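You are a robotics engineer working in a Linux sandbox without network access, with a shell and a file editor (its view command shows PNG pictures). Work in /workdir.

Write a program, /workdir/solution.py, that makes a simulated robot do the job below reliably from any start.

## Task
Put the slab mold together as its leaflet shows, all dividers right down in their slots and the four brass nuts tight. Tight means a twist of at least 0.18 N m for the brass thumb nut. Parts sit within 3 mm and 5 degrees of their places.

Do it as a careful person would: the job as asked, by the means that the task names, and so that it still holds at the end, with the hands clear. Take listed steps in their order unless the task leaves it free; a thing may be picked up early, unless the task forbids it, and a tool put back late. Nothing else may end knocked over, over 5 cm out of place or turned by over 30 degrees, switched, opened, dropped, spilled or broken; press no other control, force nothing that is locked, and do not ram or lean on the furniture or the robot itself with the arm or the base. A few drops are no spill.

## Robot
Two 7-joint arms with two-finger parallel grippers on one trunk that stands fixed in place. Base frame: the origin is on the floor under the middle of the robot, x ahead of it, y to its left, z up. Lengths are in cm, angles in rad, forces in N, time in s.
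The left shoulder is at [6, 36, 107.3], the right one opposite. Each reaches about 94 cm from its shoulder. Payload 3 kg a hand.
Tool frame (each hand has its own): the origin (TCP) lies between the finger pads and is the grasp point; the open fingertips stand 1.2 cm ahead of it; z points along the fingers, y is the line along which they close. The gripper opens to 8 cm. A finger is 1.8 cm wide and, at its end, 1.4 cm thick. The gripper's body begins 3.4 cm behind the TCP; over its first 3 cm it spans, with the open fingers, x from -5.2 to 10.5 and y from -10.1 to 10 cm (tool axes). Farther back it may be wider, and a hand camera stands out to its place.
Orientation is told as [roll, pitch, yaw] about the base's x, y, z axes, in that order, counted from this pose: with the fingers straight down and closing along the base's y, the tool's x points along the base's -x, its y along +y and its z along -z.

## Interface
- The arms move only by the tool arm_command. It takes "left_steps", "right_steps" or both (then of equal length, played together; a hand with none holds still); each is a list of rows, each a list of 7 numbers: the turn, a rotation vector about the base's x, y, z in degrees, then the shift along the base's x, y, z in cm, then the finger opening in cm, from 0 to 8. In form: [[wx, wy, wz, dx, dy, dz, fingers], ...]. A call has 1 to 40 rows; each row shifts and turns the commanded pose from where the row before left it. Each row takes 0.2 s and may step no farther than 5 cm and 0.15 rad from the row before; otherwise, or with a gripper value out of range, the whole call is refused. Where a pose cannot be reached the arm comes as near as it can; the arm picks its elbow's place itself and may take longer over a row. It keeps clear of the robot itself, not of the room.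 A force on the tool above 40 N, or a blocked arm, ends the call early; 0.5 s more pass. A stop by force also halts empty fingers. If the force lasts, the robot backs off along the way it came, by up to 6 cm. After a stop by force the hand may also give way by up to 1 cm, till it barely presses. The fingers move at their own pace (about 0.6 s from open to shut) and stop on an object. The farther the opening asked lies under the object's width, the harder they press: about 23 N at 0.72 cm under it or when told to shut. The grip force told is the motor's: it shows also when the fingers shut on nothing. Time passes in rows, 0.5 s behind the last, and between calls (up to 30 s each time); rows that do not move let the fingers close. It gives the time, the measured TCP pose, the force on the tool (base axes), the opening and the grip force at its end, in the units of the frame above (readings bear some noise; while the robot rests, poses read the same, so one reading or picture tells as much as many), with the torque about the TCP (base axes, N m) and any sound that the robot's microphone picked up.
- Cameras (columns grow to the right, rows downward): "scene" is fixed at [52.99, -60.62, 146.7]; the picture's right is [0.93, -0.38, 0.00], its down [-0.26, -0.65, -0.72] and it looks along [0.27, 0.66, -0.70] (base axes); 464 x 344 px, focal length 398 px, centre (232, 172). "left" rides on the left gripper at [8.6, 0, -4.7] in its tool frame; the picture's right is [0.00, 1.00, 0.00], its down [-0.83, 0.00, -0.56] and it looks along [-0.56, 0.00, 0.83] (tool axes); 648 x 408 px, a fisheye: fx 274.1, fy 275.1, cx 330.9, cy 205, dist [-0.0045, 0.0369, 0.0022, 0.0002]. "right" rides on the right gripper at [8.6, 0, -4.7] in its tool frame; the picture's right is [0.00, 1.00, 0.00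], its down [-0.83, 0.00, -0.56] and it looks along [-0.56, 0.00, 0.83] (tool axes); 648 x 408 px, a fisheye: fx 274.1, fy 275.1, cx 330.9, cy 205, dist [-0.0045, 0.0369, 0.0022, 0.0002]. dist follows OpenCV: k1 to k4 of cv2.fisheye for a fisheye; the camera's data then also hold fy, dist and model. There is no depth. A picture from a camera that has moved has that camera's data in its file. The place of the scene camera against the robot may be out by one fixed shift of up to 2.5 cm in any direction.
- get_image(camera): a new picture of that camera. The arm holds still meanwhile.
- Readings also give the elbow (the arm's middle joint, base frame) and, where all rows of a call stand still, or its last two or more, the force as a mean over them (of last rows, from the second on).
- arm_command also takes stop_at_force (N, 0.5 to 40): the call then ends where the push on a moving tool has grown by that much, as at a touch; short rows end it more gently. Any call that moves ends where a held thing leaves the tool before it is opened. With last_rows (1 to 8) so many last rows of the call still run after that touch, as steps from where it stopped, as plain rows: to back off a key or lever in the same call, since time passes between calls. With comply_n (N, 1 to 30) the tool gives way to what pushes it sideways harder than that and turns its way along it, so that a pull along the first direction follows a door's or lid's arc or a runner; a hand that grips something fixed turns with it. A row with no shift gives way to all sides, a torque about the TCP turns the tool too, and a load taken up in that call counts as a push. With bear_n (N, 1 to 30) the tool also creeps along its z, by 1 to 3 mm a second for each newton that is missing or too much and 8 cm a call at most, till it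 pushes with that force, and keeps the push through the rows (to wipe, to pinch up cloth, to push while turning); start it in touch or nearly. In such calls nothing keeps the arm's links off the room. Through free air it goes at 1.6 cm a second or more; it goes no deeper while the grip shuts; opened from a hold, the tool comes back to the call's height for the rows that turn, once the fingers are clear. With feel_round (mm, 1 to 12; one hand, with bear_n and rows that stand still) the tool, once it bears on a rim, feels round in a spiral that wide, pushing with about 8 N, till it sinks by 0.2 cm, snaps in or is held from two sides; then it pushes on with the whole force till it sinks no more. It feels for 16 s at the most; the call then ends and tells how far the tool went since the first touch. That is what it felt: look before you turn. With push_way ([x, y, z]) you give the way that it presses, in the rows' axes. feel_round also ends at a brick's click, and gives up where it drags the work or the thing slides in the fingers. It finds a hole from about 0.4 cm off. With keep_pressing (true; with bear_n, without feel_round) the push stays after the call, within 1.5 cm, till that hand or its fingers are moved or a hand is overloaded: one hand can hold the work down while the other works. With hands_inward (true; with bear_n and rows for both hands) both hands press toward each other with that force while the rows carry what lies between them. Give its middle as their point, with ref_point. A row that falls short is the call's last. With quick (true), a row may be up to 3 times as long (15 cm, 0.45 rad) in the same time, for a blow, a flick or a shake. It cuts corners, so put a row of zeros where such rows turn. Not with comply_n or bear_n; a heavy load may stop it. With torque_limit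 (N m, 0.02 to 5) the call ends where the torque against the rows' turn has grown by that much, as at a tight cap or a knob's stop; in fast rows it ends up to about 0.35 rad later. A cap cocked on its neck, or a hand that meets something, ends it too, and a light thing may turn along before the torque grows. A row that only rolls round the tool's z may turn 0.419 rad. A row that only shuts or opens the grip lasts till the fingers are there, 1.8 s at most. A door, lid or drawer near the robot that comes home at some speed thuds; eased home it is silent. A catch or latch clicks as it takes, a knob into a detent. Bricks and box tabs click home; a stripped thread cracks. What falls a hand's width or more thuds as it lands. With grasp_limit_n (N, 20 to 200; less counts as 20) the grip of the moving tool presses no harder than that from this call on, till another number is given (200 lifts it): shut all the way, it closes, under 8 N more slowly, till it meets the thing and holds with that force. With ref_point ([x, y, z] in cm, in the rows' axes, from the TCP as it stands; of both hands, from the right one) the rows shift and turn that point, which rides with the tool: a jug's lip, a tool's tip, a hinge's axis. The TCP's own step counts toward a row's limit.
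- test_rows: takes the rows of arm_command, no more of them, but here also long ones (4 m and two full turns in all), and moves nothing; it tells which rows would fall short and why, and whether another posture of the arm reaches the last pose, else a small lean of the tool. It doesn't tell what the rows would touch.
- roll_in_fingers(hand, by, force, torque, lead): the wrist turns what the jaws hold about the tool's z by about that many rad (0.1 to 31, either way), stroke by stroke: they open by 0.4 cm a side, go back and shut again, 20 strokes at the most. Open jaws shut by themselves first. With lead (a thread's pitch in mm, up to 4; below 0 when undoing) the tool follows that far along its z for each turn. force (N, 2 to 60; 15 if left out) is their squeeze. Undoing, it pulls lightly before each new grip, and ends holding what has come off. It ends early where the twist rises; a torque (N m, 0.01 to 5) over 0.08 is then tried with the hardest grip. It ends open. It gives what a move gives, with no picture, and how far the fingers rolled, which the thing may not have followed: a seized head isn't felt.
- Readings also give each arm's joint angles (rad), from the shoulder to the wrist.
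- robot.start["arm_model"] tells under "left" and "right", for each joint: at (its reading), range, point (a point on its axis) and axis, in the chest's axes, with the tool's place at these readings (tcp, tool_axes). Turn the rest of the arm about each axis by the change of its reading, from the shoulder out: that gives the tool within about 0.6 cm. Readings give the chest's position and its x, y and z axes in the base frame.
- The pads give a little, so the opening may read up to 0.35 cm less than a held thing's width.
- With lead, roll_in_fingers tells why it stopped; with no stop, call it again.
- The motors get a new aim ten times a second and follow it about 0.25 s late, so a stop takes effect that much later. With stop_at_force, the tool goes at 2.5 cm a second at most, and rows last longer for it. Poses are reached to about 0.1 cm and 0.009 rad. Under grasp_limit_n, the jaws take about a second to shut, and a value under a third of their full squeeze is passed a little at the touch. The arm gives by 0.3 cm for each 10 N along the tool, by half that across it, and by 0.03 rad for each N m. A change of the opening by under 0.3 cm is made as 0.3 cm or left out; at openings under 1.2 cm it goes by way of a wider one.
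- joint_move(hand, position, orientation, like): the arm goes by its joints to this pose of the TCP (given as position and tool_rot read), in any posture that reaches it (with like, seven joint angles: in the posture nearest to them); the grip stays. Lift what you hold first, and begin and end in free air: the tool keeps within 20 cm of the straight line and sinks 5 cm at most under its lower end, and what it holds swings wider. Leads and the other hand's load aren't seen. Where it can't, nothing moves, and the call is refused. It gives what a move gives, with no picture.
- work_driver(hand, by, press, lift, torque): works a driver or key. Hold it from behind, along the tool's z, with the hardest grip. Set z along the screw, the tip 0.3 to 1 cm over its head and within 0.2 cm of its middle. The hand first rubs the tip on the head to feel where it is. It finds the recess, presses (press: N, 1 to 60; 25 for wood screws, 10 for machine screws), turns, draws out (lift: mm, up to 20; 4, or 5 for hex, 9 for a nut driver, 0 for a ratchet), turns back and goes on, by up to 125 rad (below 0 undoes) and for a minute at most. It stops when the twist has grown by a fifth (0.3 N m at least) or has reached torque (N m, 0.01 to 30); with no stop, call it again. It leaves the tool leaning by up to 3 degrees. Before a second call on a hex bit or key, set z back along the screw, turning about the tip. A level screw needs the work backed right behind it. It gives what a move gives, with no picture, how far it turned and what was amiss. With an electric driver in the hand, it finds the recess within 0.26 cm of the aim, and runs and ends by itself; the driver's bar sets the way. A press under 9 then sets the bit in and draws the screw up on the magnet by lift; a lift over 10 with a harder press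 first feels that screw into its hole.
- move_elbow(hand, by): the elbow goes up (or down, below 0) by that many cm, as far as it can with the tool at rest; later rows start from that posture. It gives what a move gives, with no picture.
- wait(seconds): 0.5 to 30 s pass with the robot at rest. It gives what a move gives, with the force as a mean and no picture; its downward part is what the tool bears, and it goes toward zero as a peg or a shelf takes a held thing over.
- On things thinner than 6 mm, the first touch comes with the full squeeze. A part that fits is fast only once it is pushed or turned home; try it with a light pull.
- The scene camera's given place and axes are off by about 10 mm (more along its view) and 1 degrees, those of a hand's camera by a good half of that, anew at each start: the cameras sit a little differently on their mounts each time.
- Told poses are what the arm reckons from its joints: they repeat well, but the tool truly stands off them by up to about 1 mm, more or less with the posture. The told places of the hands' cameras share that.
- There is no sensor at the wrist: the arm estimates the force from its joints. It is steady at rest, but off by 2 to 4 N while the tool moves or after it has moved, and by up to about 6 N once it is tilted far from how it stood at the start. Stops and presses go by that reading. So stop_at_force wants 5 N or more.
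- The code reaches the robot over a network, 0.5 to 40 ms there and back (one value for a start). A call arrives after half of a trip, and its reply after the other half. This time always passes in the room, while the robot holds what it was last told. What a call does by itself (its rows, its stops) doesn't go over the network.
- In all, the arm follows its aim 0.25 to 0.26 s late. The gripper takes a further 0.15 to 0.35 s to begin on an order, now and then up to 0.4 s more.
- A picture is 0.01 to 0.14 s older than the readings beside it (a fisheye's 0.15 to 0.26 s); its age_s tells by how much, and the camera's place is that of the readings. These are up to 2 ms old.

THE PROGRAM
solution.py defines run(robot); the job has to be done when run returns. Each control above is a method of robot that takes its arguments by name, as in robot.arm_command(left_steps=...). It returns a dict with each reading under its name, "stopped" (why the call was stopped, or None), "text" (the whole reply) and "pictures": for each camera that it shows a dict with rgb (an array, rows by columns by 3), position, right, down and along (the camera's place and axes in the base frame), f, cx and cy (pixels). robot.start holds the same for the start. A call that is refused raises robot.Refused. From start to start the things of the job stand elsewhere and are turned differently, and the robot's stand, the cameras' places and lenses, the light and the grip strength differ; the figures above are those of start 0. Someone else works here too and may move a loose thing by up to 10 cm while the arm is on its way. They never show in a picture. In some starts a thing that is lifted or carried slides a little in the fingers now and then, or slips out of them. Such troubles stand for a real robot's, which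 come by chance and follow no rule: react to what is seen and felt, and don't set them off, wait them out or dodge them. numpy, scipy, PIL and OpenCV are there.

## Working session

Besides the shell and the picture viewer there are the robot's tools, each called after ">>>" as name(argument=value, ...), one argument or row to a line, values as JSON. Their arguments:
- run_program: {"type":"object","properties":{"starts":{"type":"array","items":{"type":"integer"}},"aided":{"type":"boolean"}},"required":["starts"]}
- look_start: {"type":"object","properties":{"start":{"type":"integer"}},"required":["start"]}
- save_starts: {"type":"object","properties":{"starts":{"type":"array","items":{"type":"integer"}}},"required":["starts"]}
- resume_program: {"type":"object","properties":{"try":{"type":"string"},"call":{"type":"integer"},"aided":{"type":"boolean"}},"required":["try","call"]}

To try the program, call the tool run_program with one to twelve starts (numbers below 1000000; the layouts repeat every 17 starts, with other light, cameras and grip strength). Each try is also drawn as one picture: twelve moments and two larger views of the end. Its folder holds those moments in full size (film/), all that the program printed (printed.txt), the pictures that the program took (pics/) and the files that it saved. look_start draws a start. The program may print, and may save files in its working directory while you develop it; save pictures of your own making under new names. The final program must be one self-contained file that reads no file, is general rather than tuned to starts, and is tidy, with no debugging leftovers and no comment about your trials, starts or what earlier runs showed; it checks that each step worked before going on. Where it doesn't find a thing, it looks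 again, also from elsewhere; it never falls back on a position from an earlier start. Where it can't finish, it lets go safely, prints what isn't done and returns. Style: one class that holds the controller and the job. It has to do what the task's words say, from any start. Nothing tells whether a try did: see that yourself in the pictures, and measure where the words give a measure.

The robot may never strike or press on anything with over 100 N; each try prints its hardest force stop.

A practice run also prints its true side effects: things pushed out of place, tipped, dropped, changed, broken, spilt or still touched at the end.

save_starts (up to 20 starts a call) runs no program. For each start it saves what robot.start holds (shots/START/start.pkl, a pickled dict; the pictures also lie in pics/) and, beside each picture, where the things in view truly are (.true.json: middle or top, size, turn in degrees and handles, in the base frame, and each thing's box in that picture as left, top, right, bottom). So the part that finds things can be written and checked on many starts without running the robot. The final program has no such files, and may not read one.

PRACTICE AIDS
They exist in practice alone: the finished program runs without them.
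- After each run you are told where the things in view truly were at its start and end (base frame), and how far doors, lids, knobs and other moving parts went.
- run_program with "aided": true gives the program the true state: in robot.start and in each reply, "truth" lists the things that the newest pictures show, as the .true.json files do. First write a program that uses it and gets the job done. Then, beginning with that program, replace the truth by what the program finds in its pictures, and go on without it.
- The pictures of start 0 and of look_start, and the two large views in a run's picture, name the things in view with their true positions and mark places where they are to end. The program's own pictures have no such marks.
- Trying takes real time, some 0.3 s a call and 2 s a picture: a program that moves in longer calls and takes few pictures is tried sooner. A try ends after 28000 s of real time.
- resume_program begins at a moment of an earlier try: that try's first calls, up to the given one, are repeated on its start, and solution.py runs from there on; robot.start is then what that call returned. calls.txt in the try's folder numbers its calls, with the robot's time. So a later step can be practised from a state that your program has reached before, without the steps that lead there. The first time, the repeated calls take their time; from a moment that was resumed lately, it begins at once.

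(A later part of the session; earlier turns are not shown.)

>>> run_program(
  starts=[19,44,24,28,35,43,22,48,6,12,13,16],
  aided=true,
)

```text
start 19: the program ran to its end; ended at 2874 s after 1895 calls; force stops 0; side effects: none; picture: runs/020_start19/film.png
truly, at the start (base frame, cm): long mold wall middle [80.1, 26.6, 76.0], turned 0.0 degrees; short mold wall middle [63.6, -6.6, 76.0], turned 64.0 degrees; long divider middle [78.0, -9.9, 77.5], turned 3.0 degrees; long mold wall middle [81.8, 30.3, 76.0], turned 0.0 degrees; short mold wall middle [63.0, 17.9, 76.0], turned 68.0 degrees; long divider middle [78.2, -13.2, 77.5], turned 3.0 degrees; cross divider middle [78.4, -16.5, 77.5], turned 3.0 degrees; cross divider middle [78.6, -19.8, 77.5], turned 3.0 degrees; cross divider middle [78.8, -23.0, 77.5], turned 3.0 degrees; cross divider middle [79.0, -26.3, 77.5], turned 3.0 degrees; brass thumb nut middle [66.3, 38.8, 74.7], turned 113.0 degrees; brass thumb nut middle [62.0, 33.9, 74.7], turned 78.0 degrees; brass thumb nut middle [84.1, 41.7, 74.7], turned -68.0 degrees; brass thumb nut middle [92.6, 39.2, 74.7], turned 148.0 degrees; purple soap wedge middle [65.1, 45.8, 76.2], turned -179.0 degrees; red soap peony middle [73.9, 47.9, 76.1], turned 50.0 degrees
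truly, at the end (base frame, cm): long mold wall middle [73.2, 7.1, 78.2], turned -91.0 degrees; short mold wall middle [66.4, 16.7, 78.2], turned 0.0 degrees; long divider middle [64.2, 7.1, 79.1], turned 90.0 degrees; long mold wall middle [59.3, 7.1, 78.2], turned 90.0 degrees; short mold wall middle [66.3, -2.5, 78.2], turned 180.0 degrees; long divider middle [68.3, 7.1, 79.1], turned 90.0 degrees; cross divider middle [66.3, 5.3, 79.1], turned 0.0 degrees; cross divider middle [64.3, -8.5, 75.3], turned -1.0 degrees; cross divider middle [66.3, 1.6, 79.1], turned 0.0 degrees; cross divider middle [66.3, 9.0, 79.1], turned 180.0 degrees; brass thumb nut middle [66.3, 38.8, 74.7], turned 113.0 degrees; brass thumb nut middle [62.0, 33.9, 74.7], turned 78.0 degrees; brass thumb nut middle [84.1, 41.7, 74.7], turned -68.0 degrees; brass thumb nut middle [92.6, 39.2, 74.7], turned 148.0 degrees; big yellow soap peony middle [80.5, 61.1, 76.1], turned -90.0 degrees; red soap peony middle [80.5, 54.5, 76.1], turned 120.0 degrees
cross divider 4 RuntimeError('a cross divider is out of reach') real 2910

start 44: the program ran to its end; ended at 3637 s after 1999 calls; force stops 0; side effects: none; picture: runs/020_start44/film.png
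truly, at the start (base frame, cm): long mold wall middle [84.0, 23.7, 76.0], turned -3.0 degrees; short mold wall middle [64.2, -5.2, 76.0], turned 34.0 degrees; long divider middle [74.6, -12.6, 77.5], turned 2.0 degrees; long mold wall middle [93.1, 38.8, 76.0], turned 63.0 degrees; short mold wall middle [63.7, 12.7, 76.0], turned -56.0 degrees; long divider middle [74.7, -15.9, 77.5], turned 2.0 degrees; cross divider middle [74.9, -19.2, 77.5], turned 2.0 degrees; cross divider middle [75.0, -22.5, 77.5], turned 2.0 degrees; cross divider middle [75.1, -25.8, 77.5], turned 2.0 degrees; cross divider middle [75.3, -29.1, 77.5], turned 2.0 degrees; brass thumb nut middle [62.9, 25.9, 74.7], turned 163.0 degrees; brass thumb nut middle [72.2, 35.8, 74.7], turned 37.0 degrees; brass thumb nut middle [76.4, 28.5, 74.7], turned -159.0 degrees; brass thumb nut middle [78.7, 34.4, 74.7], turned 9.0 degrees; divider holder middle [74.9, -20.9, 74.9], turned -88.0 degrees; purple soap wedge middle [65.1, 45.8, 76.2], turned -179.0 degrees
truly, at the end (base frame, cm): long mold wall middle [58.5, 6.9, 78.2], turned 89.0 degrees; short mold wall middle [65.4, -2.9, 78.2], turned 179.0 degrees; long divider middle [63.5, 6.8, 79.1], turned 89.0 degrees; long mold wall middle [72.4, 6.5, 78.2], turned -91.0 degrees; short mold wall middle [65.7, 16.3, 78.2], turned -1.0 degrees; long divider middle [67.6, 6.7, 79.1], turned 89.0 degrees; cross divider middle [65.5, 1.2, 79.1], turned -1.0 degrees; cross divider middle [65.6, 8.6, 79.1], turned -1.0 degrees; cross divider middle [65.6, 12.2, 79.1], turned -1.0 degrees; cross divider middle [65.5, 4.9, 79.1], turned -1.0 degrees; brass thumb nut middle [72.5, 17.8, 80.9], turned 101.0 degrees; brass thumb nut middle [58.7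, 18.0, 80.9], turned -10.0 degrees; brass thumb nut middle [58.4, -4.4, 80.9], turned -165.0 degrees; brass thumb nut middle [62.2, 18.3, 76.9], turned -32.0 degrees; red soap peony middle [73.9, 54.5, 76.1], turned -20.0 degrees; red soap peony middle [80.5, 54.5, 76.1], turned 120.0 degrees
nut 4 RuntimeError('a nut is out of reach') real 4066

start 24: the program ran to its end; ended at 2585 s after 1685 calls; force stops 0; side effects: none; picture: runs/020_start24/film.png
truly, at the start (base frame, cm): long mold wall middle [81.9, 22.9, 76.0], turned 1.0 degrees; short mold wall middle [63.0, -10.8, 76.0], turned -106.0 degrees; long divider middle [83.3, -10.8, 77.5], turned 0.0 degrees; long mold wall middle [79.3, 27.0, 76.0], turned -1.0 degrees; short mold wall middle [64.6, 12.4, 76.0], turned -62.0 degrees; long divider middle [83.3, -14.1, 77.5], turned 0.0 degrees; cross divider middle [83.3, -17.4, 77.5], turned 0.0 degrees; cross divider middle [83.3, -20.7, 77.5], turned 0.0 degrees; cross divider middle [83.3, -24.0, 77.5], turned 0.0 degrees; cross divider middle [83.3, -27.3, 77.5], turned 0.0 degrees; brass thumb nut middle [62.2, 35.4, 74.7], turned -113.0 degrees; brass thumb nut middle [76.1, 38.3, 74.7], turned 97.0 degrees; brass thumb nut middle [86.2, 32.6, 74.7], turned -50.0 degrees; brass thumb nut middle [86.3, 39.7, 74.7], turned -177.0 degrees; purple soap wedge middle [65.1, 45.8, 76.2], turned -179.0 degrees; red soap peony middle [73.9, 47.9, 76.1], turned 50.0 degrees
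truly, at the end (base frame, cm): long mold wall middle [73.6, 6.9, 78.2], turned -90.0 degrees; short mold wall middle [66.6, 16.4, 78.2], turned 0.0 degrees; long divider middle [68.6, 6.9, 79.1], turned 90.0 degrees; long mold wall middle [59.7, 6.9, 78.2], turned 90.0 degrees; short mold wall middle [66.5, -2.8, 78.2], turned -180.0 degrees; long divider middle [64.5, 6.9, 79.1], turned 90.0 degrees; cross divider middle [66.6, 5.0, 79.1], turned 0.0 degrees; cross divider middle [67.0, -14.0, 74.1], turned -90.0 degrees; cross divider middle [66.5, 8.7, 79.1], turned -180.0 degrees; brass thumb nut middle [62.2, 35.4, 74.7], turned -113.0 degrees; brass thumb nut middle [76.1, 38.3, 74.7], turned 97.0 degrees; brass thumb nut middle [86.2, 32.6, 74.7], turned -50.0 degrees; brass thumb nut middle [86.3, 39.7, 74.7], turned -177.0 degrees; slab mold base middle [66.6, 6.8, 77.7], turned -90.0 degrees; divider holder middle [83.7, -19.2, 74.9], turned -90.0 degrees; purple soap wedge middle [65.1, 45.8, 76.2], turned -179.0 degrees
cross divider 4 RuntimeError('a cross divider did not come along') real 2524

start 28: the program ran to its end; ended at 1821 s after 1287 calls; force stops 0; side effects: none; picture: runs/020_start28/film.png
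truly, at the start (base frame, cm): long mold wall middle [80.6, 25.0, 76.0], turned -9.0 degrees; short mold wall middle [66.3, -14.2, 76.0], turned 77.0 degrees; long divider middle [82.2, -11.9, 77.5], turned 13.0 degrees; long mold wall middle [79.2, 30.9, 76.0], turned -2.0 degrees; short mold wall middle [63.9, 18.8, 76.0], turned -84.0 degrees; long divider middle [83.0, -15.1, 77.5], turned 13.0 degrees; cross divider middle [83.7, -18.4, 77.5], turned 13.0 degrees; cross divider middle [84.4, -21.6, 77.5], turned 13.0 degrees; cross divider middle [85.2, -24.8, 77.5], turned 13.0 degrees; cross divider middle [85.9, -28.0, 77.5], turned 13.0 degrees; brass thumb nut middle [70.6, 36.3, 74.7], turned -2.0 degrees; brass thumb nut middle [75.3, 36.3, 74.7], turned -164.0 degrees; brass thumb nut middle [80.5, 36.8, 74.7], turned 86.0 degrees; brass thumb nut middle [92.3, 38.4, 74.7], turned 110.0 degrees; purple soap wedge middle [65.1, 45.8, 76.2], turned -179.0 degrees; divider holder middle [84.1, -20.0, 74.9], turned -77.0 degrees
truly, at the end (base frame, cm): long mold wall middle [73.4, 7.1, 78.2], turned -90.0 degrees; short mold wall middle [66.3, -2.5, 78.2], turned -180.0 degrees; long divider middle [64.4, 7.1, 79.1], turned 89.0 degrees; long mold wall middle [59.5, 7.1, 78.2], turned 90.0 degrees; short mold wall middle [66.5, 16.7, 78.2], turned 0.0 degrees; long divider middle [68.5, 7.1, 79.1], turned 89.0 degrees; cross divider middle [66.4, 8.9, 79.2], turned 0.0 degrees; cross divider middle [66.4, 5.2, 79.1], turned 0.0 degrees; cross divider middle [66.4, 1.6, 79.1], turned 0.0 degrees; cross divider middle [69.0, -12.8, 74.1], turned -1.0 degrees; brass thumb nut middle [70.6, 36.3, 74.7], turned -2.0 degrees; brass thumb nut middle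 [75.3, 36.3, 74.7], turned -164.0 degrees; brass thumb nut middle [80.5, 36.8, 74.7], turned 86.0 degrees; brass thumb nut middle [92.3, 38.4, 74.7], turned 110.0 degrees; red soap peony middle [80.5, 54.5, 76.1], turned 120.0 degrees; big yellow soap peony middle [80.5, 61.1, 76.1], turned -90.0 degrees
cross divider 4 RuntimeError('a cross divider is out of reach') real 2046

start 35: the program ran to its end; ended at 936 s after 664 calls; force stops 0; side effects: none; picture: runs/020_start35/film.png
truly, at the start (base frame, cm): long mold wall middle [82.5, 34.9, 76.0], turned 6.0 degrees; short mold wall middle [68.3, 9.8, 76.0], turned -82.0 degrees; long divider middle [73.3, -2.0, 77.5], turned -5.0 degrees; long mold wall middle [81.0, 40.3, 76.0], turned 0.0 degrees; short mold wall middle [64.3, 23.2, 76.0], turned 129.0 degrees; long divider middle [73.1, -5.3, 77.5], turned -5.0 degrees; cross divider middle [72.8, -8.6, 77.5], turned -5.0 degrees; cross divider middle [72.5, -11.9, 77.5], turned -5.0 degrees; cross divider middle [72.2, -15.2, 77.5], turned -5.0 degrees; cross divider middle [72.0, -18.5, 77.5], turned -5.0 degrees; brass thumb nut middle [61.4, 43.0, 74.7], turned -162.0 degrees; brass thumb nut middle [67.6, 46.6, 74.7], turned 176.0 degrees; brass thumb nut middle [76.3, 46.7, 74.7], turned 12.0 degrees; brass thumb nut middle [88.0, 50.7, 74.7], turned 25.0 degrees; divider holder middle [72.7, -10.2, 74.9], turned -95.0 degrees; purple soap wedge middle [65.1, 55.8, 76.2], turned -179.0 degrees
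truly, at the end (base frame, cm): long mold wall middle [73.2, 16.8, 78.2], turned 90.0 degrees; short mold wall middle [66.4, 9.2, 74.6], turned -73.0 degrees; long divider middle [73.3, -2.0, 77.5], turned -5.0 degrees; long mold wall middle [81.0, 40.3, 76.0], turned 0.0 degrees; short mold wall middle [67.9, 34.1, 74.6], turned 180.0 degrees; long divider middle [73.1, -5.3, 77.5], turned -5.0 degrees; cross divider middle [72.8, -8.6, 77.5], turned -5.0 degrees; cross divider middle [72.5, -11.9, 77.5], turned -5.0 degrees; cross divider middle [72.2, -15.2, 77.5], turned -5.0 degrees; cross divider middle [72.0, -18.5, 77.5], turned -5.0 degrees; brass thumb nut middle [61.4, 43.0, 74.7], turned -162.0 degrees; brass thumb nut middle [67.6, 46.6, 74.7], turned 176.0 degrees; brass thumb nut middle [76.3, 46.7, 74.7], turned 12.0 degrees; brass thumb nut middle [88.0, 50.7, 74.7], turned 25.0 degrees; red soap peony middle [80.5, 64.5, 76.1], turned 120.0 degrees; red soap peony middle [73.9, 57.9, 76.1], turned 50.0 degrees
drawing the base near RuntimeError('a short wall is out of reach') real 1007

start 43: the program ran to its end; ended at 2561 s after 1676 calls; force stops 0; side effects: none; picture: runs/020_start43/film.png
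truly, at the start (base frame, cm): long mold wall middle [79.1, 24.4, 76.0], turned 1.0 degrees; short mold wall middle [90.8, -21.3, 76.0], turned 84.0 degrees; long divider middle [75.5, -13.0, 77.5], turned 6.0 degrees; long mold wall middle [82.3, 29.0, 76.0], turned 5.0 degrees; short mold wall middle [65.9, 13.1, 76.0], turned 78.0 degrees; long divider middle [75.8, -16.3, 77.5], turned 6.0 degrees; cross divider middle [76.1, -19.6, 77.5], turned 6.0 degrees; cross divider middle [76.4, -22.9, 77.5], turned 6.0 degrees; cross divider middle [76.8, -26.2, 77.5], turned 6.0 degrees; cross divider middle [77.1, -29.5, 77.5], turned 6.0 degrees; brass thumb nut middle [65.6, 33.3, 74.7], turned -170.0 degrees; brass thumb nut middle [73.7, 34.4, 74.7], turned 154.0 degrees; brass thumb nut middle [81.4, 33.7, 74.7], turned -1.0 degrees; brass thumb nut middle [87.3, 40.3, 74.7], turned 75.0 degrees; divider holder middle [76.3, -21.2, 74.9], turned -84.0 degrees; purple soap wedge middle [65.1, 45.8, 76.2], turned -179.0 degrees
truly, at the end (base frame, cm): long mold wall middle [59.8, 7.4, 78.2], turned 90.0 degrees; short mold wall middle [66.8, -2.2, 78.2], turned -180.0 degrees; long divider middle [64.7, 7.5, 79.1], turned 90.0 degrees; long mold wall middle [73.7, 7.5, 78.2], turned -90.0 degrees; short mold wall middle [66.8, 17.0, 78.2], turned 0.0 degrees; long divider middle [68.8, 7.5, 79.1], turned 90.0 degrees; cross divider middle [66.8, 9.3, 79.1], turned -180.0 degrees; cross divider middle [67.2, -8.7, 74.1], turned 8.0 degrees; cross divider middle [66.7, 5.7, 79.1], turned 0.0 degrees; cross divider middle [66.8, 2.0, 79.1], turned 0.0 degrees; brass thumb nut middle [65.6, 33.3, 74.7], turned -170.0 degrees; brass thumb nut middle [81.4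, 33.7, 74.7], turned -1.0 degrees; brass thumb nut middle [87.3, 40.3, 74.7], turned 75.0 degrees; red soap peony middle [73.9, 54.5, 76.1], turned -20.0 degrees; red soap peony middle [80.5, 54.5, 76.1], turned 120.0 degrees; red soap peony middle [73.9, 47.9, 76.1], turned 50.0 degrees
cross divider 4 RuntimeError('a cross divider is out of reach') real 2857

start 22: the program ran to its end; ended at 2847 s after 1842 calls; force stops 0; side effects: slab cross2 on the floor; picture: runs/020_start22/film.png
truly, at the start (base frame, cm): long mold wall middle [79.4, 23.2, 76.0], turned -4.0 degrees; short mold wall middle [65.6, -2.3, 76.0], turned 84.0 degrees; long divider middle [71.4, -12.2, 77.5], turned 4.0 degrees; long mold wall middle [78.1, 29.6, 76.0], turned -3.0 degrees; short mold wall middle [63.3, 13.7, 76.0], turned 58.0 degrees; long divider middle [71.6, -15.5, 77.5], turned 4.0 degrees; cross divider middle [71.9, -18.8, 77.5], turned 4.0 degrees; cross divider middle [72.1, -22.1, 77.5], turned 4.0 degrees; cross divider middle [72.3, -25.4, 77.5], turned 4.0 degrees; cross divider middle [72.5, -28.7, 77.5], turned 4.0 degrees; brass thumb nut middle [62.2, 34.0, 74.7], turned -159.0 degrees; brass thumb nut middle [74.0, 36.6, 74.7], turned 130.0 degrees; brass thumb nut middle [68.3, 36.1, 74.7], turned 111.0 degrees; brass thumb nut middle [93.6, 32.0, 74.7], turned 83.0 degrees; purple soap wedge middle [65.1, 45.8, 76.2], turned -179.0 degrees; divider holder middle [72.0, -20.5, 74.9], turned -86.0 degrees
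truly, at the end (base frame, cm): long mold wall middle [59.6, 6.8, 78.2], turned 90.0 degrees; short mold wall middle [66.4, -2.7, 78.2], turned -180.0 degrees; long divider middle [68.6, 6.9, 79.1], turned 89.0 degrees; long mold wall middle [73.5, 6.9, 78.2], turned -90.0 degrees; short mold wall middle [66.6, 16.5, 78.2], turned 0.0 degrees; long divider middle [64.5, 6.9, 79.1], turned 89.0 degrees; cross divider middle [66.5, 5.0, 79.1], turned 0.0 degrees; cross divider middle [66.5, 8.7, 79.1], turned -180.0 degrees; cross divider middle [58.4, 31.8, 0.1], turned -85.0 degrees; cross divider middle [66.5, 1.4, 79.1], turned 0.0 degrees; brass thumb nut middle [62.2, 34.0, 74.7], turned -159.0 degrees; brass thumb nut middle [74.0, 36.6, 74.7], turned 130.0 degrees; brass thumb nut middle [68.3, 36.1, 74.7], turned 111.0 degrees; brass thumb nut middle [93.6, 32.0, 74.7], turned 83.0 degrees; big yellow soap peony middle [80.5, 61.1, 76.1], turned -90.0 degrees; red soap peony middle [80.5, 54.5, 76.1], turned 120.0 degrees
cross divider 4 RuntimeError('a cross divider is not to be found') real 2960

start 48: the program ran to its end; ended at 3569 s after 1853 calls; force stops 0; side effects: slab long0 is still touched; picture: runs/020_start48/film.png
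truly, at the start (base frame, cm): long mold wall middle [78.3, 25.3, 76.0], turned 1.0 degrees; short mold wall middle [65.5, -20.4, 76.0], turned 110.0 degrees; long divider middle [83.3, -11.3, 77.5], turned 4.0 degrees; long mold wall middle [82.5, 29.3, 76.0], turned -1.0 degrees; short mold wall middle [63.3, 13.3, 76.0], turned 145.0 degrees; long divider middle [83.6, -14.6, 77.5], turned 4.0 degrees; cross divider middle [83.8, -17.9, 77.5], turned 4.0 degrees; cross divider middle [84.1, -21.2, 77.5], turned 4.0 degrees; cross divider middle [84.3, -24.5, 77.5], turned 4.0 degrees; cross divider middle [84.6, -27.8, 77.5], turned 4.0 degrees; brass thumb nut middle [65.0, 36.6, 74.7], turned 86.0 degrees; brass thumb nut middle [71.1, 35.1, 74.7], turned 44.0 degrees; brass thumb nut middle [79.3, 35.4, 74.7], turned -21.0 degrees; brass thumb nut middle [91.2, 36.0, 74.7], turned 175.0 degrees; purple soap wedge middle [65.1, 45.8, 76.2], turned -179.0 degrees; red soap peony middle [73.9, 47.9, 76.1], turned 50.0 degrees
truly, at the end (base frame, cm): long mold wall middle [59.5, 6.8, 78.2], turned 90.0 degrees; short mold wall middle [66.6, -2.8, 78.2], turned 0.0 degrees; long divider middle [73.8, -18.2, 76.9], turned -90.0 degrees; long mold wall middle [73.4, 6.9, 78.2], turned -90.0 degrees; short mold wall middle [66.2, 16.5, 78.2], turned 0.0 degrees; long divider middle [65.1, -17.6, 74.1], turned 67.0 degrees; cross divider middle [83.8, -18.0, 77.5], turned 4.0 degrees; cross divider middle [84.1, -21.3, 77.5], turned 4.0 degrees; cross divider middle [84.3, -24.5, 77.5], turned 4.0 degrees; cross divider middle [84.6, -27.8, 77.5], turned 4.0 degrees; brass thumb nut middle [65.0, 36.6, 74.7], turned 86.0 degrees; brass thumb nut middle [71.1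, 35.1, 74.7], turned 44.0 degrees; brass thumb nut middle [79.3, 35.4, 74.7], turned -21.0 degrees; brass thumb nut middle [91.2, 36.0, 74.7], turned 175.0 degrees; divider holder middle [84.0, -19.6, 74.9], turned -86.0 degrees; purple soap wedge middle [65.1, 45.8, 76.2], turned -179.0 degrees
long divider 1 RuntimeError('a long divider is not where it was put') real 5045

start 6: the program ran to its end; ended at 1940 s after 1381 calls; force stops 0; side effects: none; picture: runs/020_start6/film.png
truly, at the start (base frame, cm): long mold wall middle [88.7, 23.4, 76.0], turned 2.0 degrees; short mold wall middle [60.5, -7.7, 76.0], turned -83.0 degrees; long divider middle [74.7, -11.7, 77.5], turned -15.0 degrees; long mold wall middle [87.7, 29.1, 76.0], turned -1.0 degrees; short mold wall middle [63.0, 10.9, 76.0], turned 96.0 degrees; long divider middle [73.9, -14.9, 77.5], turned -15.0 degrees; cross divider middle [73.0, -18.1, 77.5], turned -15.0 degrees; cross divider middle [72.2, -21.3, 77.5], turned -15.0 degrees; cross divider middle [71.4, -24.5, 77.5], turned -15.0 degrees; cross divider middle [70.6, -27.7, 77.5], turned -15.0 degrees; brass thumb nut middle [61.2, 38.0, 74.7], turned -29.0 degrees; brass thumb nut middle [72.7, 23.7, 74.7], turned -176.0 degrees; brass thumb nut middle [74.6, 39.7, 74.7], turned 70.0 degrees; brass thumb nut middle [71.8, 31.9, 74.7], turned 73.0 degrees; purple soap wedge middle [65.1, 45.8, 76.2], turned -179.0 degrees; divider holder middle [72.6, -19.7, 74.9], turned -105.0 degrees
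truly, at the end (base frame, cm): long mold wall middle [73.5, 6.9, 78.2], turned -90.0 degrees; short mold wall middle [66.4, 16.5, 78.2], turned 0.0 degrees; long divider middle [68.6, 6.9, 79.1], turned 91.0 degrees; long mold wall middle [59.6, 6.9, 78.2], turned 90.0 degrees; short mold wall middle [66.6, -2.7, 78.2], turned 180.0 degrees; long divider middle [64.5, 6.9, 79.1], turned 91.0 degrees; cross divider middle [66.6, 1.4, 79.1], turned 0.0 degrees; cross divider middle [66.6, 5.1, 79.1], turned 0.0 degrees; cross divider middle [73.2, -9.1, 75.2], turned 3.0 degrees; cross divider middle [66.5, 8.8, 79.1], turned 0.0 degrees; brass thumb nut middle [61.2, 38.0, 74.7], turned -29.0 degrees; brass thumb nut middle [72.7, 23.7, 74.7], turned -176.0 degrees; brass thumb nut middle [74.6, 39.7, 74.7], turned 70.0 degrees; brass thumb nut middle [71.8, 31.9, 74.7], turned 73.0 degrees; big yellow soap peony middle [80.5, 61.1, 76.1], turned -90.0 degrees; red soap peony middle [80.5, 54.5, 76.1], turned 120.0 degrees
cross divider 4 RuntimeError('a cross divider is out of reach') real 2078

start 12: the program ran to its end; ended at 2438 s after 1606 calls; force stops 0; side effects: none; picture: runs/020_start12/film.png
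truly, at the start (base frame, cm): long mold wall middle [76.9, 25.5, 76.0], turned -2.0 degrees; short mold wall middle [58.2, 16.4, 76.0], turned -89.0 degrees; long divider middle [70.5, -11.2, 77.5], turned 0.0 degrees; long mold wall middle [81.0, 30.3, 76.0], turned 0.0 degrees; short mold wall middle [64.1, 8.8, 76.0], turned -62.0 degrees; long divider middle [70.5, -14.5, 77.5], turned 0.0 degrees; cross divider middle [70.5, -17.8, 77.5], turned 0.0 degrees; cross divider middle [70.5, -21.1, 77.5], turned 0.0 degrees; cross divider middle [70.6, -24.4, 77.5], turned 0.0 degrees; cross divider middle [70.6, -27.7, 77.5], turned 0.0 degrees; brass thumb nut middle [65.4, 35.0, 74.7], turned -111.0 degrees; brass thumb nut middle [82.1, 41.0, 74.7], turned -25.0 degrees; brass thumb nut middle [77.2, 34.9, 74.7], turned -25.0 degrees; brass thumb nut middle [92.6, 37.3, 74.7], turned 74.0 degrees; divider holder middle [70.5, -19.4, 74.9], turned -90.0 degrees; purple soap wedge middle [65.1, 45.8, 76.2], turned -179.0 degrees
truly, at the end (base frame, cm): long mold wall middle [73.4, 6.8, 78.2], turned -90.0 degrees; short mold wall middle [66.4, -2.9, 78.2], turned 180.0 degrees; long divider middle [64.4, 6.7, 79.1], turned -91.0 degrees; long mold wall middle [59.4, 6.8, 78.2], turned 90.0 degrees; short mold wall middle [66.6, 16.4, 78.2], turned 0.0 degrees; long divider middle [68.9, -7.7, 75.5], turned 0.0 degrees; cross divider middle [70.6, -18.3, 77.5], turned 2.0 degrees; cross divider middle [70.7, -21.6, 77.5], turned 2.0 degrees; cross divider middle [70.7, -24.9, 77.5], turned 2.0 degrees; cross divider middle [70.8, -28.2, 77.5], turned 2.0 degrees; brass thumb nut middle [65.4, 35.0, 74.7], turned -111.0 degrees; brass thumb nut middle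 [82.1, 41.0, 74.7], turned -25.0 degrees; brass thumb nut middle [77.2, 34.9, 74.7], turned -25.0 degrees; brass thumb nut middle [92.6, 37.3, 74.7], turned 74.0 degrees; divider holder middle [70.7, -20.0, 74.9], turned -89.0 degrees; slab mold base middle [66.4, 6.8, 77.7], turned -90.0 degrees
long divider 2 RuntimeError('a long divider is out of reach') real 2386

start 13: the program ran to its end; ended at 2802 s after 1318 calls; force stops 0; side effects: none; picture: runs/020_start13/film.png
truly, at the start (base frame, cm): long mold wall middle [72.6, 25.5, 76.0], turned -173.0 degrees; short mold wall middle [63.6, -15.9, 76.0], turned -73.0 degrees; long divider middle [81.3, -11.8, 77.5], turned 13.0 degrees; long mold wall middle [85.6, 31.7, 76.0], turned 3.0 degrees; short mold wall middle [63.5, 17.1, 76.0], turned 149.0 degrees; long divider middle [82.0, -15.0, 77.5], turned 13.0 degrees; cross divider middle [82.7, -18.2, 77.5], turned 13.0 degrees; cross divider middle [83.5, -21.4, 77.5], turned 13.0 degrees; cross divider middle [84.2, -24.7, 77.5], turned 13.0 degrees; cross divider middle [84.9, -27.9, 77.5], turned 13.0 degrees; brass thumb nut middle [64.7, 32.3, 74.7], turned 127.0 degrees; brass thumb nut middle [64.5, 38.9, 74.7], turned -25.0 degrees; brass thumb nut middle [81.8, 38.2, 74.7], turned -93.0 degrees; brass thumb nut middle [91.8, 38.1, 74.7], turned -27.0 degrees; divider holder middle [83.1, -19.8, 74.9], turned -77.0 degrees; purple soap wedge middle [65.1, 45.8, 76.2], turned -179.0 degrees
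truly, at the end (base frame, cm): long mold wall middle [72.7, 7.1, 78.2], turned -89.0 degrees; short mold wall middle [66.1, -2.7, 78.2], turned -179.0 degrees; long divider middle [63.7, 6.8, 79.1], turned 92.0 degrees; long mold wall middle [58.8, 6.7, 78.2], turned 91.0 degrees; short mold wall middle [65.3, 16.5, 78.2], turned 1.0 degrees; long divider middle [67.8, 7.0, 79.1], turned 92.0 degrees; cross divider middle [65.8, 5.1, 79.1], turned 1.0 degrees; cross divider middle [65.9, 1.4, 79.1], turned 1.0 degrees; cross divider middle [65.5, 12.4, 79.1], turned 1.0 degrees; cross divider middle [65.6, 8.7, 79.1], turned 1.0 degrees; brass thumb nut middle [59.1, -4.5, 80.9], turned 78.0 degrees; brass thumb nut middle [64.8, 14.1, 77.5], turned -84.0 degrees; brass thumb nut middle [58.6, 17.9, 80.9], turned -145.0 degrees; brass thumb nut middle [72.4, 18.2, 80.9], turned -85.0 degrees; red soap peony middle [73.9, 54.5, 76.1], turned -20.0 degrees; red soap peony middle [80.5, 54.5, 76.1], turned 120.0 degrees
nut 3 ValueError('need at least one array to concatenate') real 3372

start 16: the program ran to its end; ended at 4094 s after 2534 calls; force stops 0; side effects: slab cross3 on the floor; picture: runs/020_start16/film.png
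truly, at the start (base frame, cm): long mold wall middle [80.8, 24.6, 76.0], turned 10.0 degrees; short mold wall middle [65.4, -12.4, 76.0], turned 102.0 degrees; long divider middle [79.7, -11.8, 77.5], turned 4.0 degrees; long mold wall middle [81.0, 30.3, 76.0], turned 0.0 degrees; short mold wall middle [62.6, 4.6, 76.0], turned 97.0 degrees; long divider middle [79.9, -15.1, 77.5], turned 4.0 degrees; cross divider middle [80.2, -18.4, 77.5], turned 4.0 degrees; cross divider middle [80.4, -21.7, 77.5], turned 4.0 degrees; cross divider middle [80.7, -25.0, 77.5], turned 4.0 degrees; cross divider middle [80.9, -28.3, 77.5], turned 4.0 degrees; brass thumb nut middle [62.1, 24.0, 74.7], turned -145.0 degrees; brass thumb nut middle [73.8, 38.2, 74.7], turned -82.0 degrees; brass thumb nut middle [83.8, 41.1, 74.7], turned 67.0 degrees; brass thumb nut middle [78.8, 35.2, 74.7], turned -12.0 degrees; purple soap wedge middle [65.1, 45.8, 76.2], turned -179.0 degrees; divider holder middle [80.3, -20.1, 74.9], turned -86.0 degrees
truly, at the end (base frame, cm): long mold wall middle [59.3, 6.9, 78.2], turned 90.0 degrees; short mold wall middle [66.2, -2.7, 78.2], turned -180.0 degrees; long divider middle [68.2, 6.9, 79.1], turned 90.0 degrees; long mold wall middle [73.2, 6.9, 78.2], turned -90.0 degrees; short mold wall middle [66.2, 16.5, 78.2], turned 0.0 degrees; long divider middle [64.1, 6.9, 79.1], turned 90.0 degrees; cross divider middle [66.2, 1.4, 79.1], turned 0.0 degrees; cross divider middle [66.2, 8.7, 79.2], turned 0.0 degrees; cross divider middle [66.2, 5.0, 79.1], turned 0.0 degrees; cross divider middle [46.8, -20.9, 0.1], turned -111.0 degrees; brass thumb nut middle [62.1, 24.0, 74.7], turned -145.0 degrees; brass thumb nut middle [73.8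, 38.2, 74.7], turned -82.0 degrees; brass thumb nut middle [83.8, 41.1, 74.7], turned 67.0 degrees; brass thumb nut middle [78.2, 40.3, 74.7], turned 22.0 degrees; slab mold base middle [66.2, 7.0, 77.7], turned -90.0 degrees; slab mold leaflet middle [106.8, -6.6, 87.3], turned -75.0 degrees
cross divider 4 RuntimeError('a cross divider is not to be found') real 3899
```

```bash
cd /workdir
for s in 19 44 24 28 35 43 22 48 6 12 13 16; do f=runs/020_start$s/log.txt; echo "== $s devdrops $(grep -c DEVDROP $f) handed $(grep -c 'HANDED OVER' $f) regrips $(grep -c REGRIP $f) insFail $(grep -c 'INSERT .* False' $f) pressFail $(grep -c 'PRESS .* False' $f) strayOK $(grep -c 'STRAY True' $f) strayNo $(grep -c 'STRAY False' $f)"; grep 'Trying again' $f | sed 's/.*again: //' | sort | uniq -c | awk '{$1=$1};1' | tr '\n' ';'; echo; done
```

```text
== 19 devdrops 4 handed 2 regrips 0 insFail 0 pressFail 0 strayOK 7 strayNo 0
2 a cross divider did not come along;8 a cross divider is out of reach;4 a cross divider slipped out of the fingers;
== 44 devdrops 4 handed 2 regrips 3 insFail 1 pressFail 0 strayOK 3 strayNo 0
1 a cross divider slipped out of the fingers;1 a long divider slipped out of the fingers;1 a nut did not come along;8 a nut is out of reach;2 a nut slipped out of the fingers;1 a short wall slipped out of the fingers;1 the mold is not where it was;
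== 24 devdrops 4 handed 1 regrips 0 insFail 0 pressFail 0 strayOK 4 strayNo 0
2 a cross divider did not come along;3 a cross divider slipped out of the fingers;1 a long divider slipped out of the fingers;
== 28 devdrops 2 handed 0 regrips 0 insFail 0 pressFail 0 strayOK 2 strayNo 0
1 a cross divider is not where it was;7 a cross divider is out of reach;2 a cross divider slipped out of the fingers;
== 35 devdrops 1 handed 0 regrips 0 insFail 0 pressFail 0 strayOK 2 strayNo 0
7 a short wall is out of reach;1 a short wall slipped out of the fingers;
== 43 devdrops 2 handed 2 regrips 4 insFail 2 pressFail 0 strayOK 5 strayNo 2
1 a cross divider did not come along;8 a cross divider is out of reach;2 a cross divider slipped out of the fingers;1 a long divider is not where it was put;
== 22 devdrops 4 handed 1 regrips 1 insFail 1 pressFail 0 strayOK 1 strayNo 16
1 a cross divider did not come along;8 a cross divider is not to be found;3 a cross divider slipped out of the fingers;
== 48 devdrops 3 handed 1 regrips 15 insFail 14 pressFail 0 strayOK 3 strayNo 0
2 a long divider does not go in;2 a long divider is not where it was put;4 a long divider slipped out of the fingers;
== 6 devdrops 2 handed 0 regrips 4 insFail 0 pressFail 0 strayOK 1 strayNo 0
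8 a cross divider is out of reach;2 a cross divider slipped out of the fingers;1 a short wall does not go in;
== 12 devdrops 3 handed 1 regrips 1 insFail 0 pressFail 0 strayOK 9 strayNo 5
1 a long divider did not come along;2 a long divider is not to be found;7 a long divider is out of reach;3 a long divider slipped out of the fingers;
== 13 devdrops 4 handed 0 regrips 0 insFail 0 pressFail 0 strayOK 4 strayNo 1
2 a cross divider slipped out of the fingers;1 a nut is not home;2 a nut slipped out of the fingers;
== 16 devdrops 2 handed 4 regrips 0 insFail 0 pressFail 0 strayOK 6 strayNo 29
8 a cross divider is not to be found;2 a cross divider slipped out of the fingers;1 a long wall slipped out of the fingers;4 the way to a free place is blocked;
```

```bash
cd /workdir && wc -l src/*.py dev/*.py && ls runs | tail -30
```

```text
   306 src/a_head.py
   272 src/b_see.py
   237 src/c_find.py
   230 src/d_move.py
   450 src/e_job.py
    22 src/z_run.py
    23 dev/basic.py
    15 dev/build.py
    16 dev/c1.py
    16 dev/dumps.py
     9 dev/ed.py
    23 dev/eng.py
   157 dev/eng2.py
    42 dev/g1.py
    43 dev/g2.py
    43 dev/g3.py
    21 dev/g4.py
    25 dev/lay.py
    16 dev/lib.py
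    10 dev/mont.py
    45 dev/off.py
  1495 dev/sol.py
     9 dev/t_cal.py
    13 dev/t_cal2.py
    18 dev/t_edge.py
    23 dev/t_find.py
    12 dev/t_held.py
    16 dev/t_map.py
    10 dev/t_mold.py
    12 dev/t_moved.py
    33 dev/t_plan.py
    18 dev/t_round.py
    11 dev/t_stray.py
    10 dev/t_track.py
    21 dev/t_world.py
   146 dev/tail.py
    12 dev/x_nut.py
  3880 total
016_start19
016_start22
016_start24
016_start28
016_start32
016_start34
016_start35
016_start38
016_start42
016_start43
016_start44
016_start48
017_start0
017_start3
017_start8
018_start0
018_start8
019_start0
020_start12
020_start13
020_start16
020_start19
020_start22
020_start24
020_start28
020_start35
020_start43
020_start44
020_start48
020_start6
```

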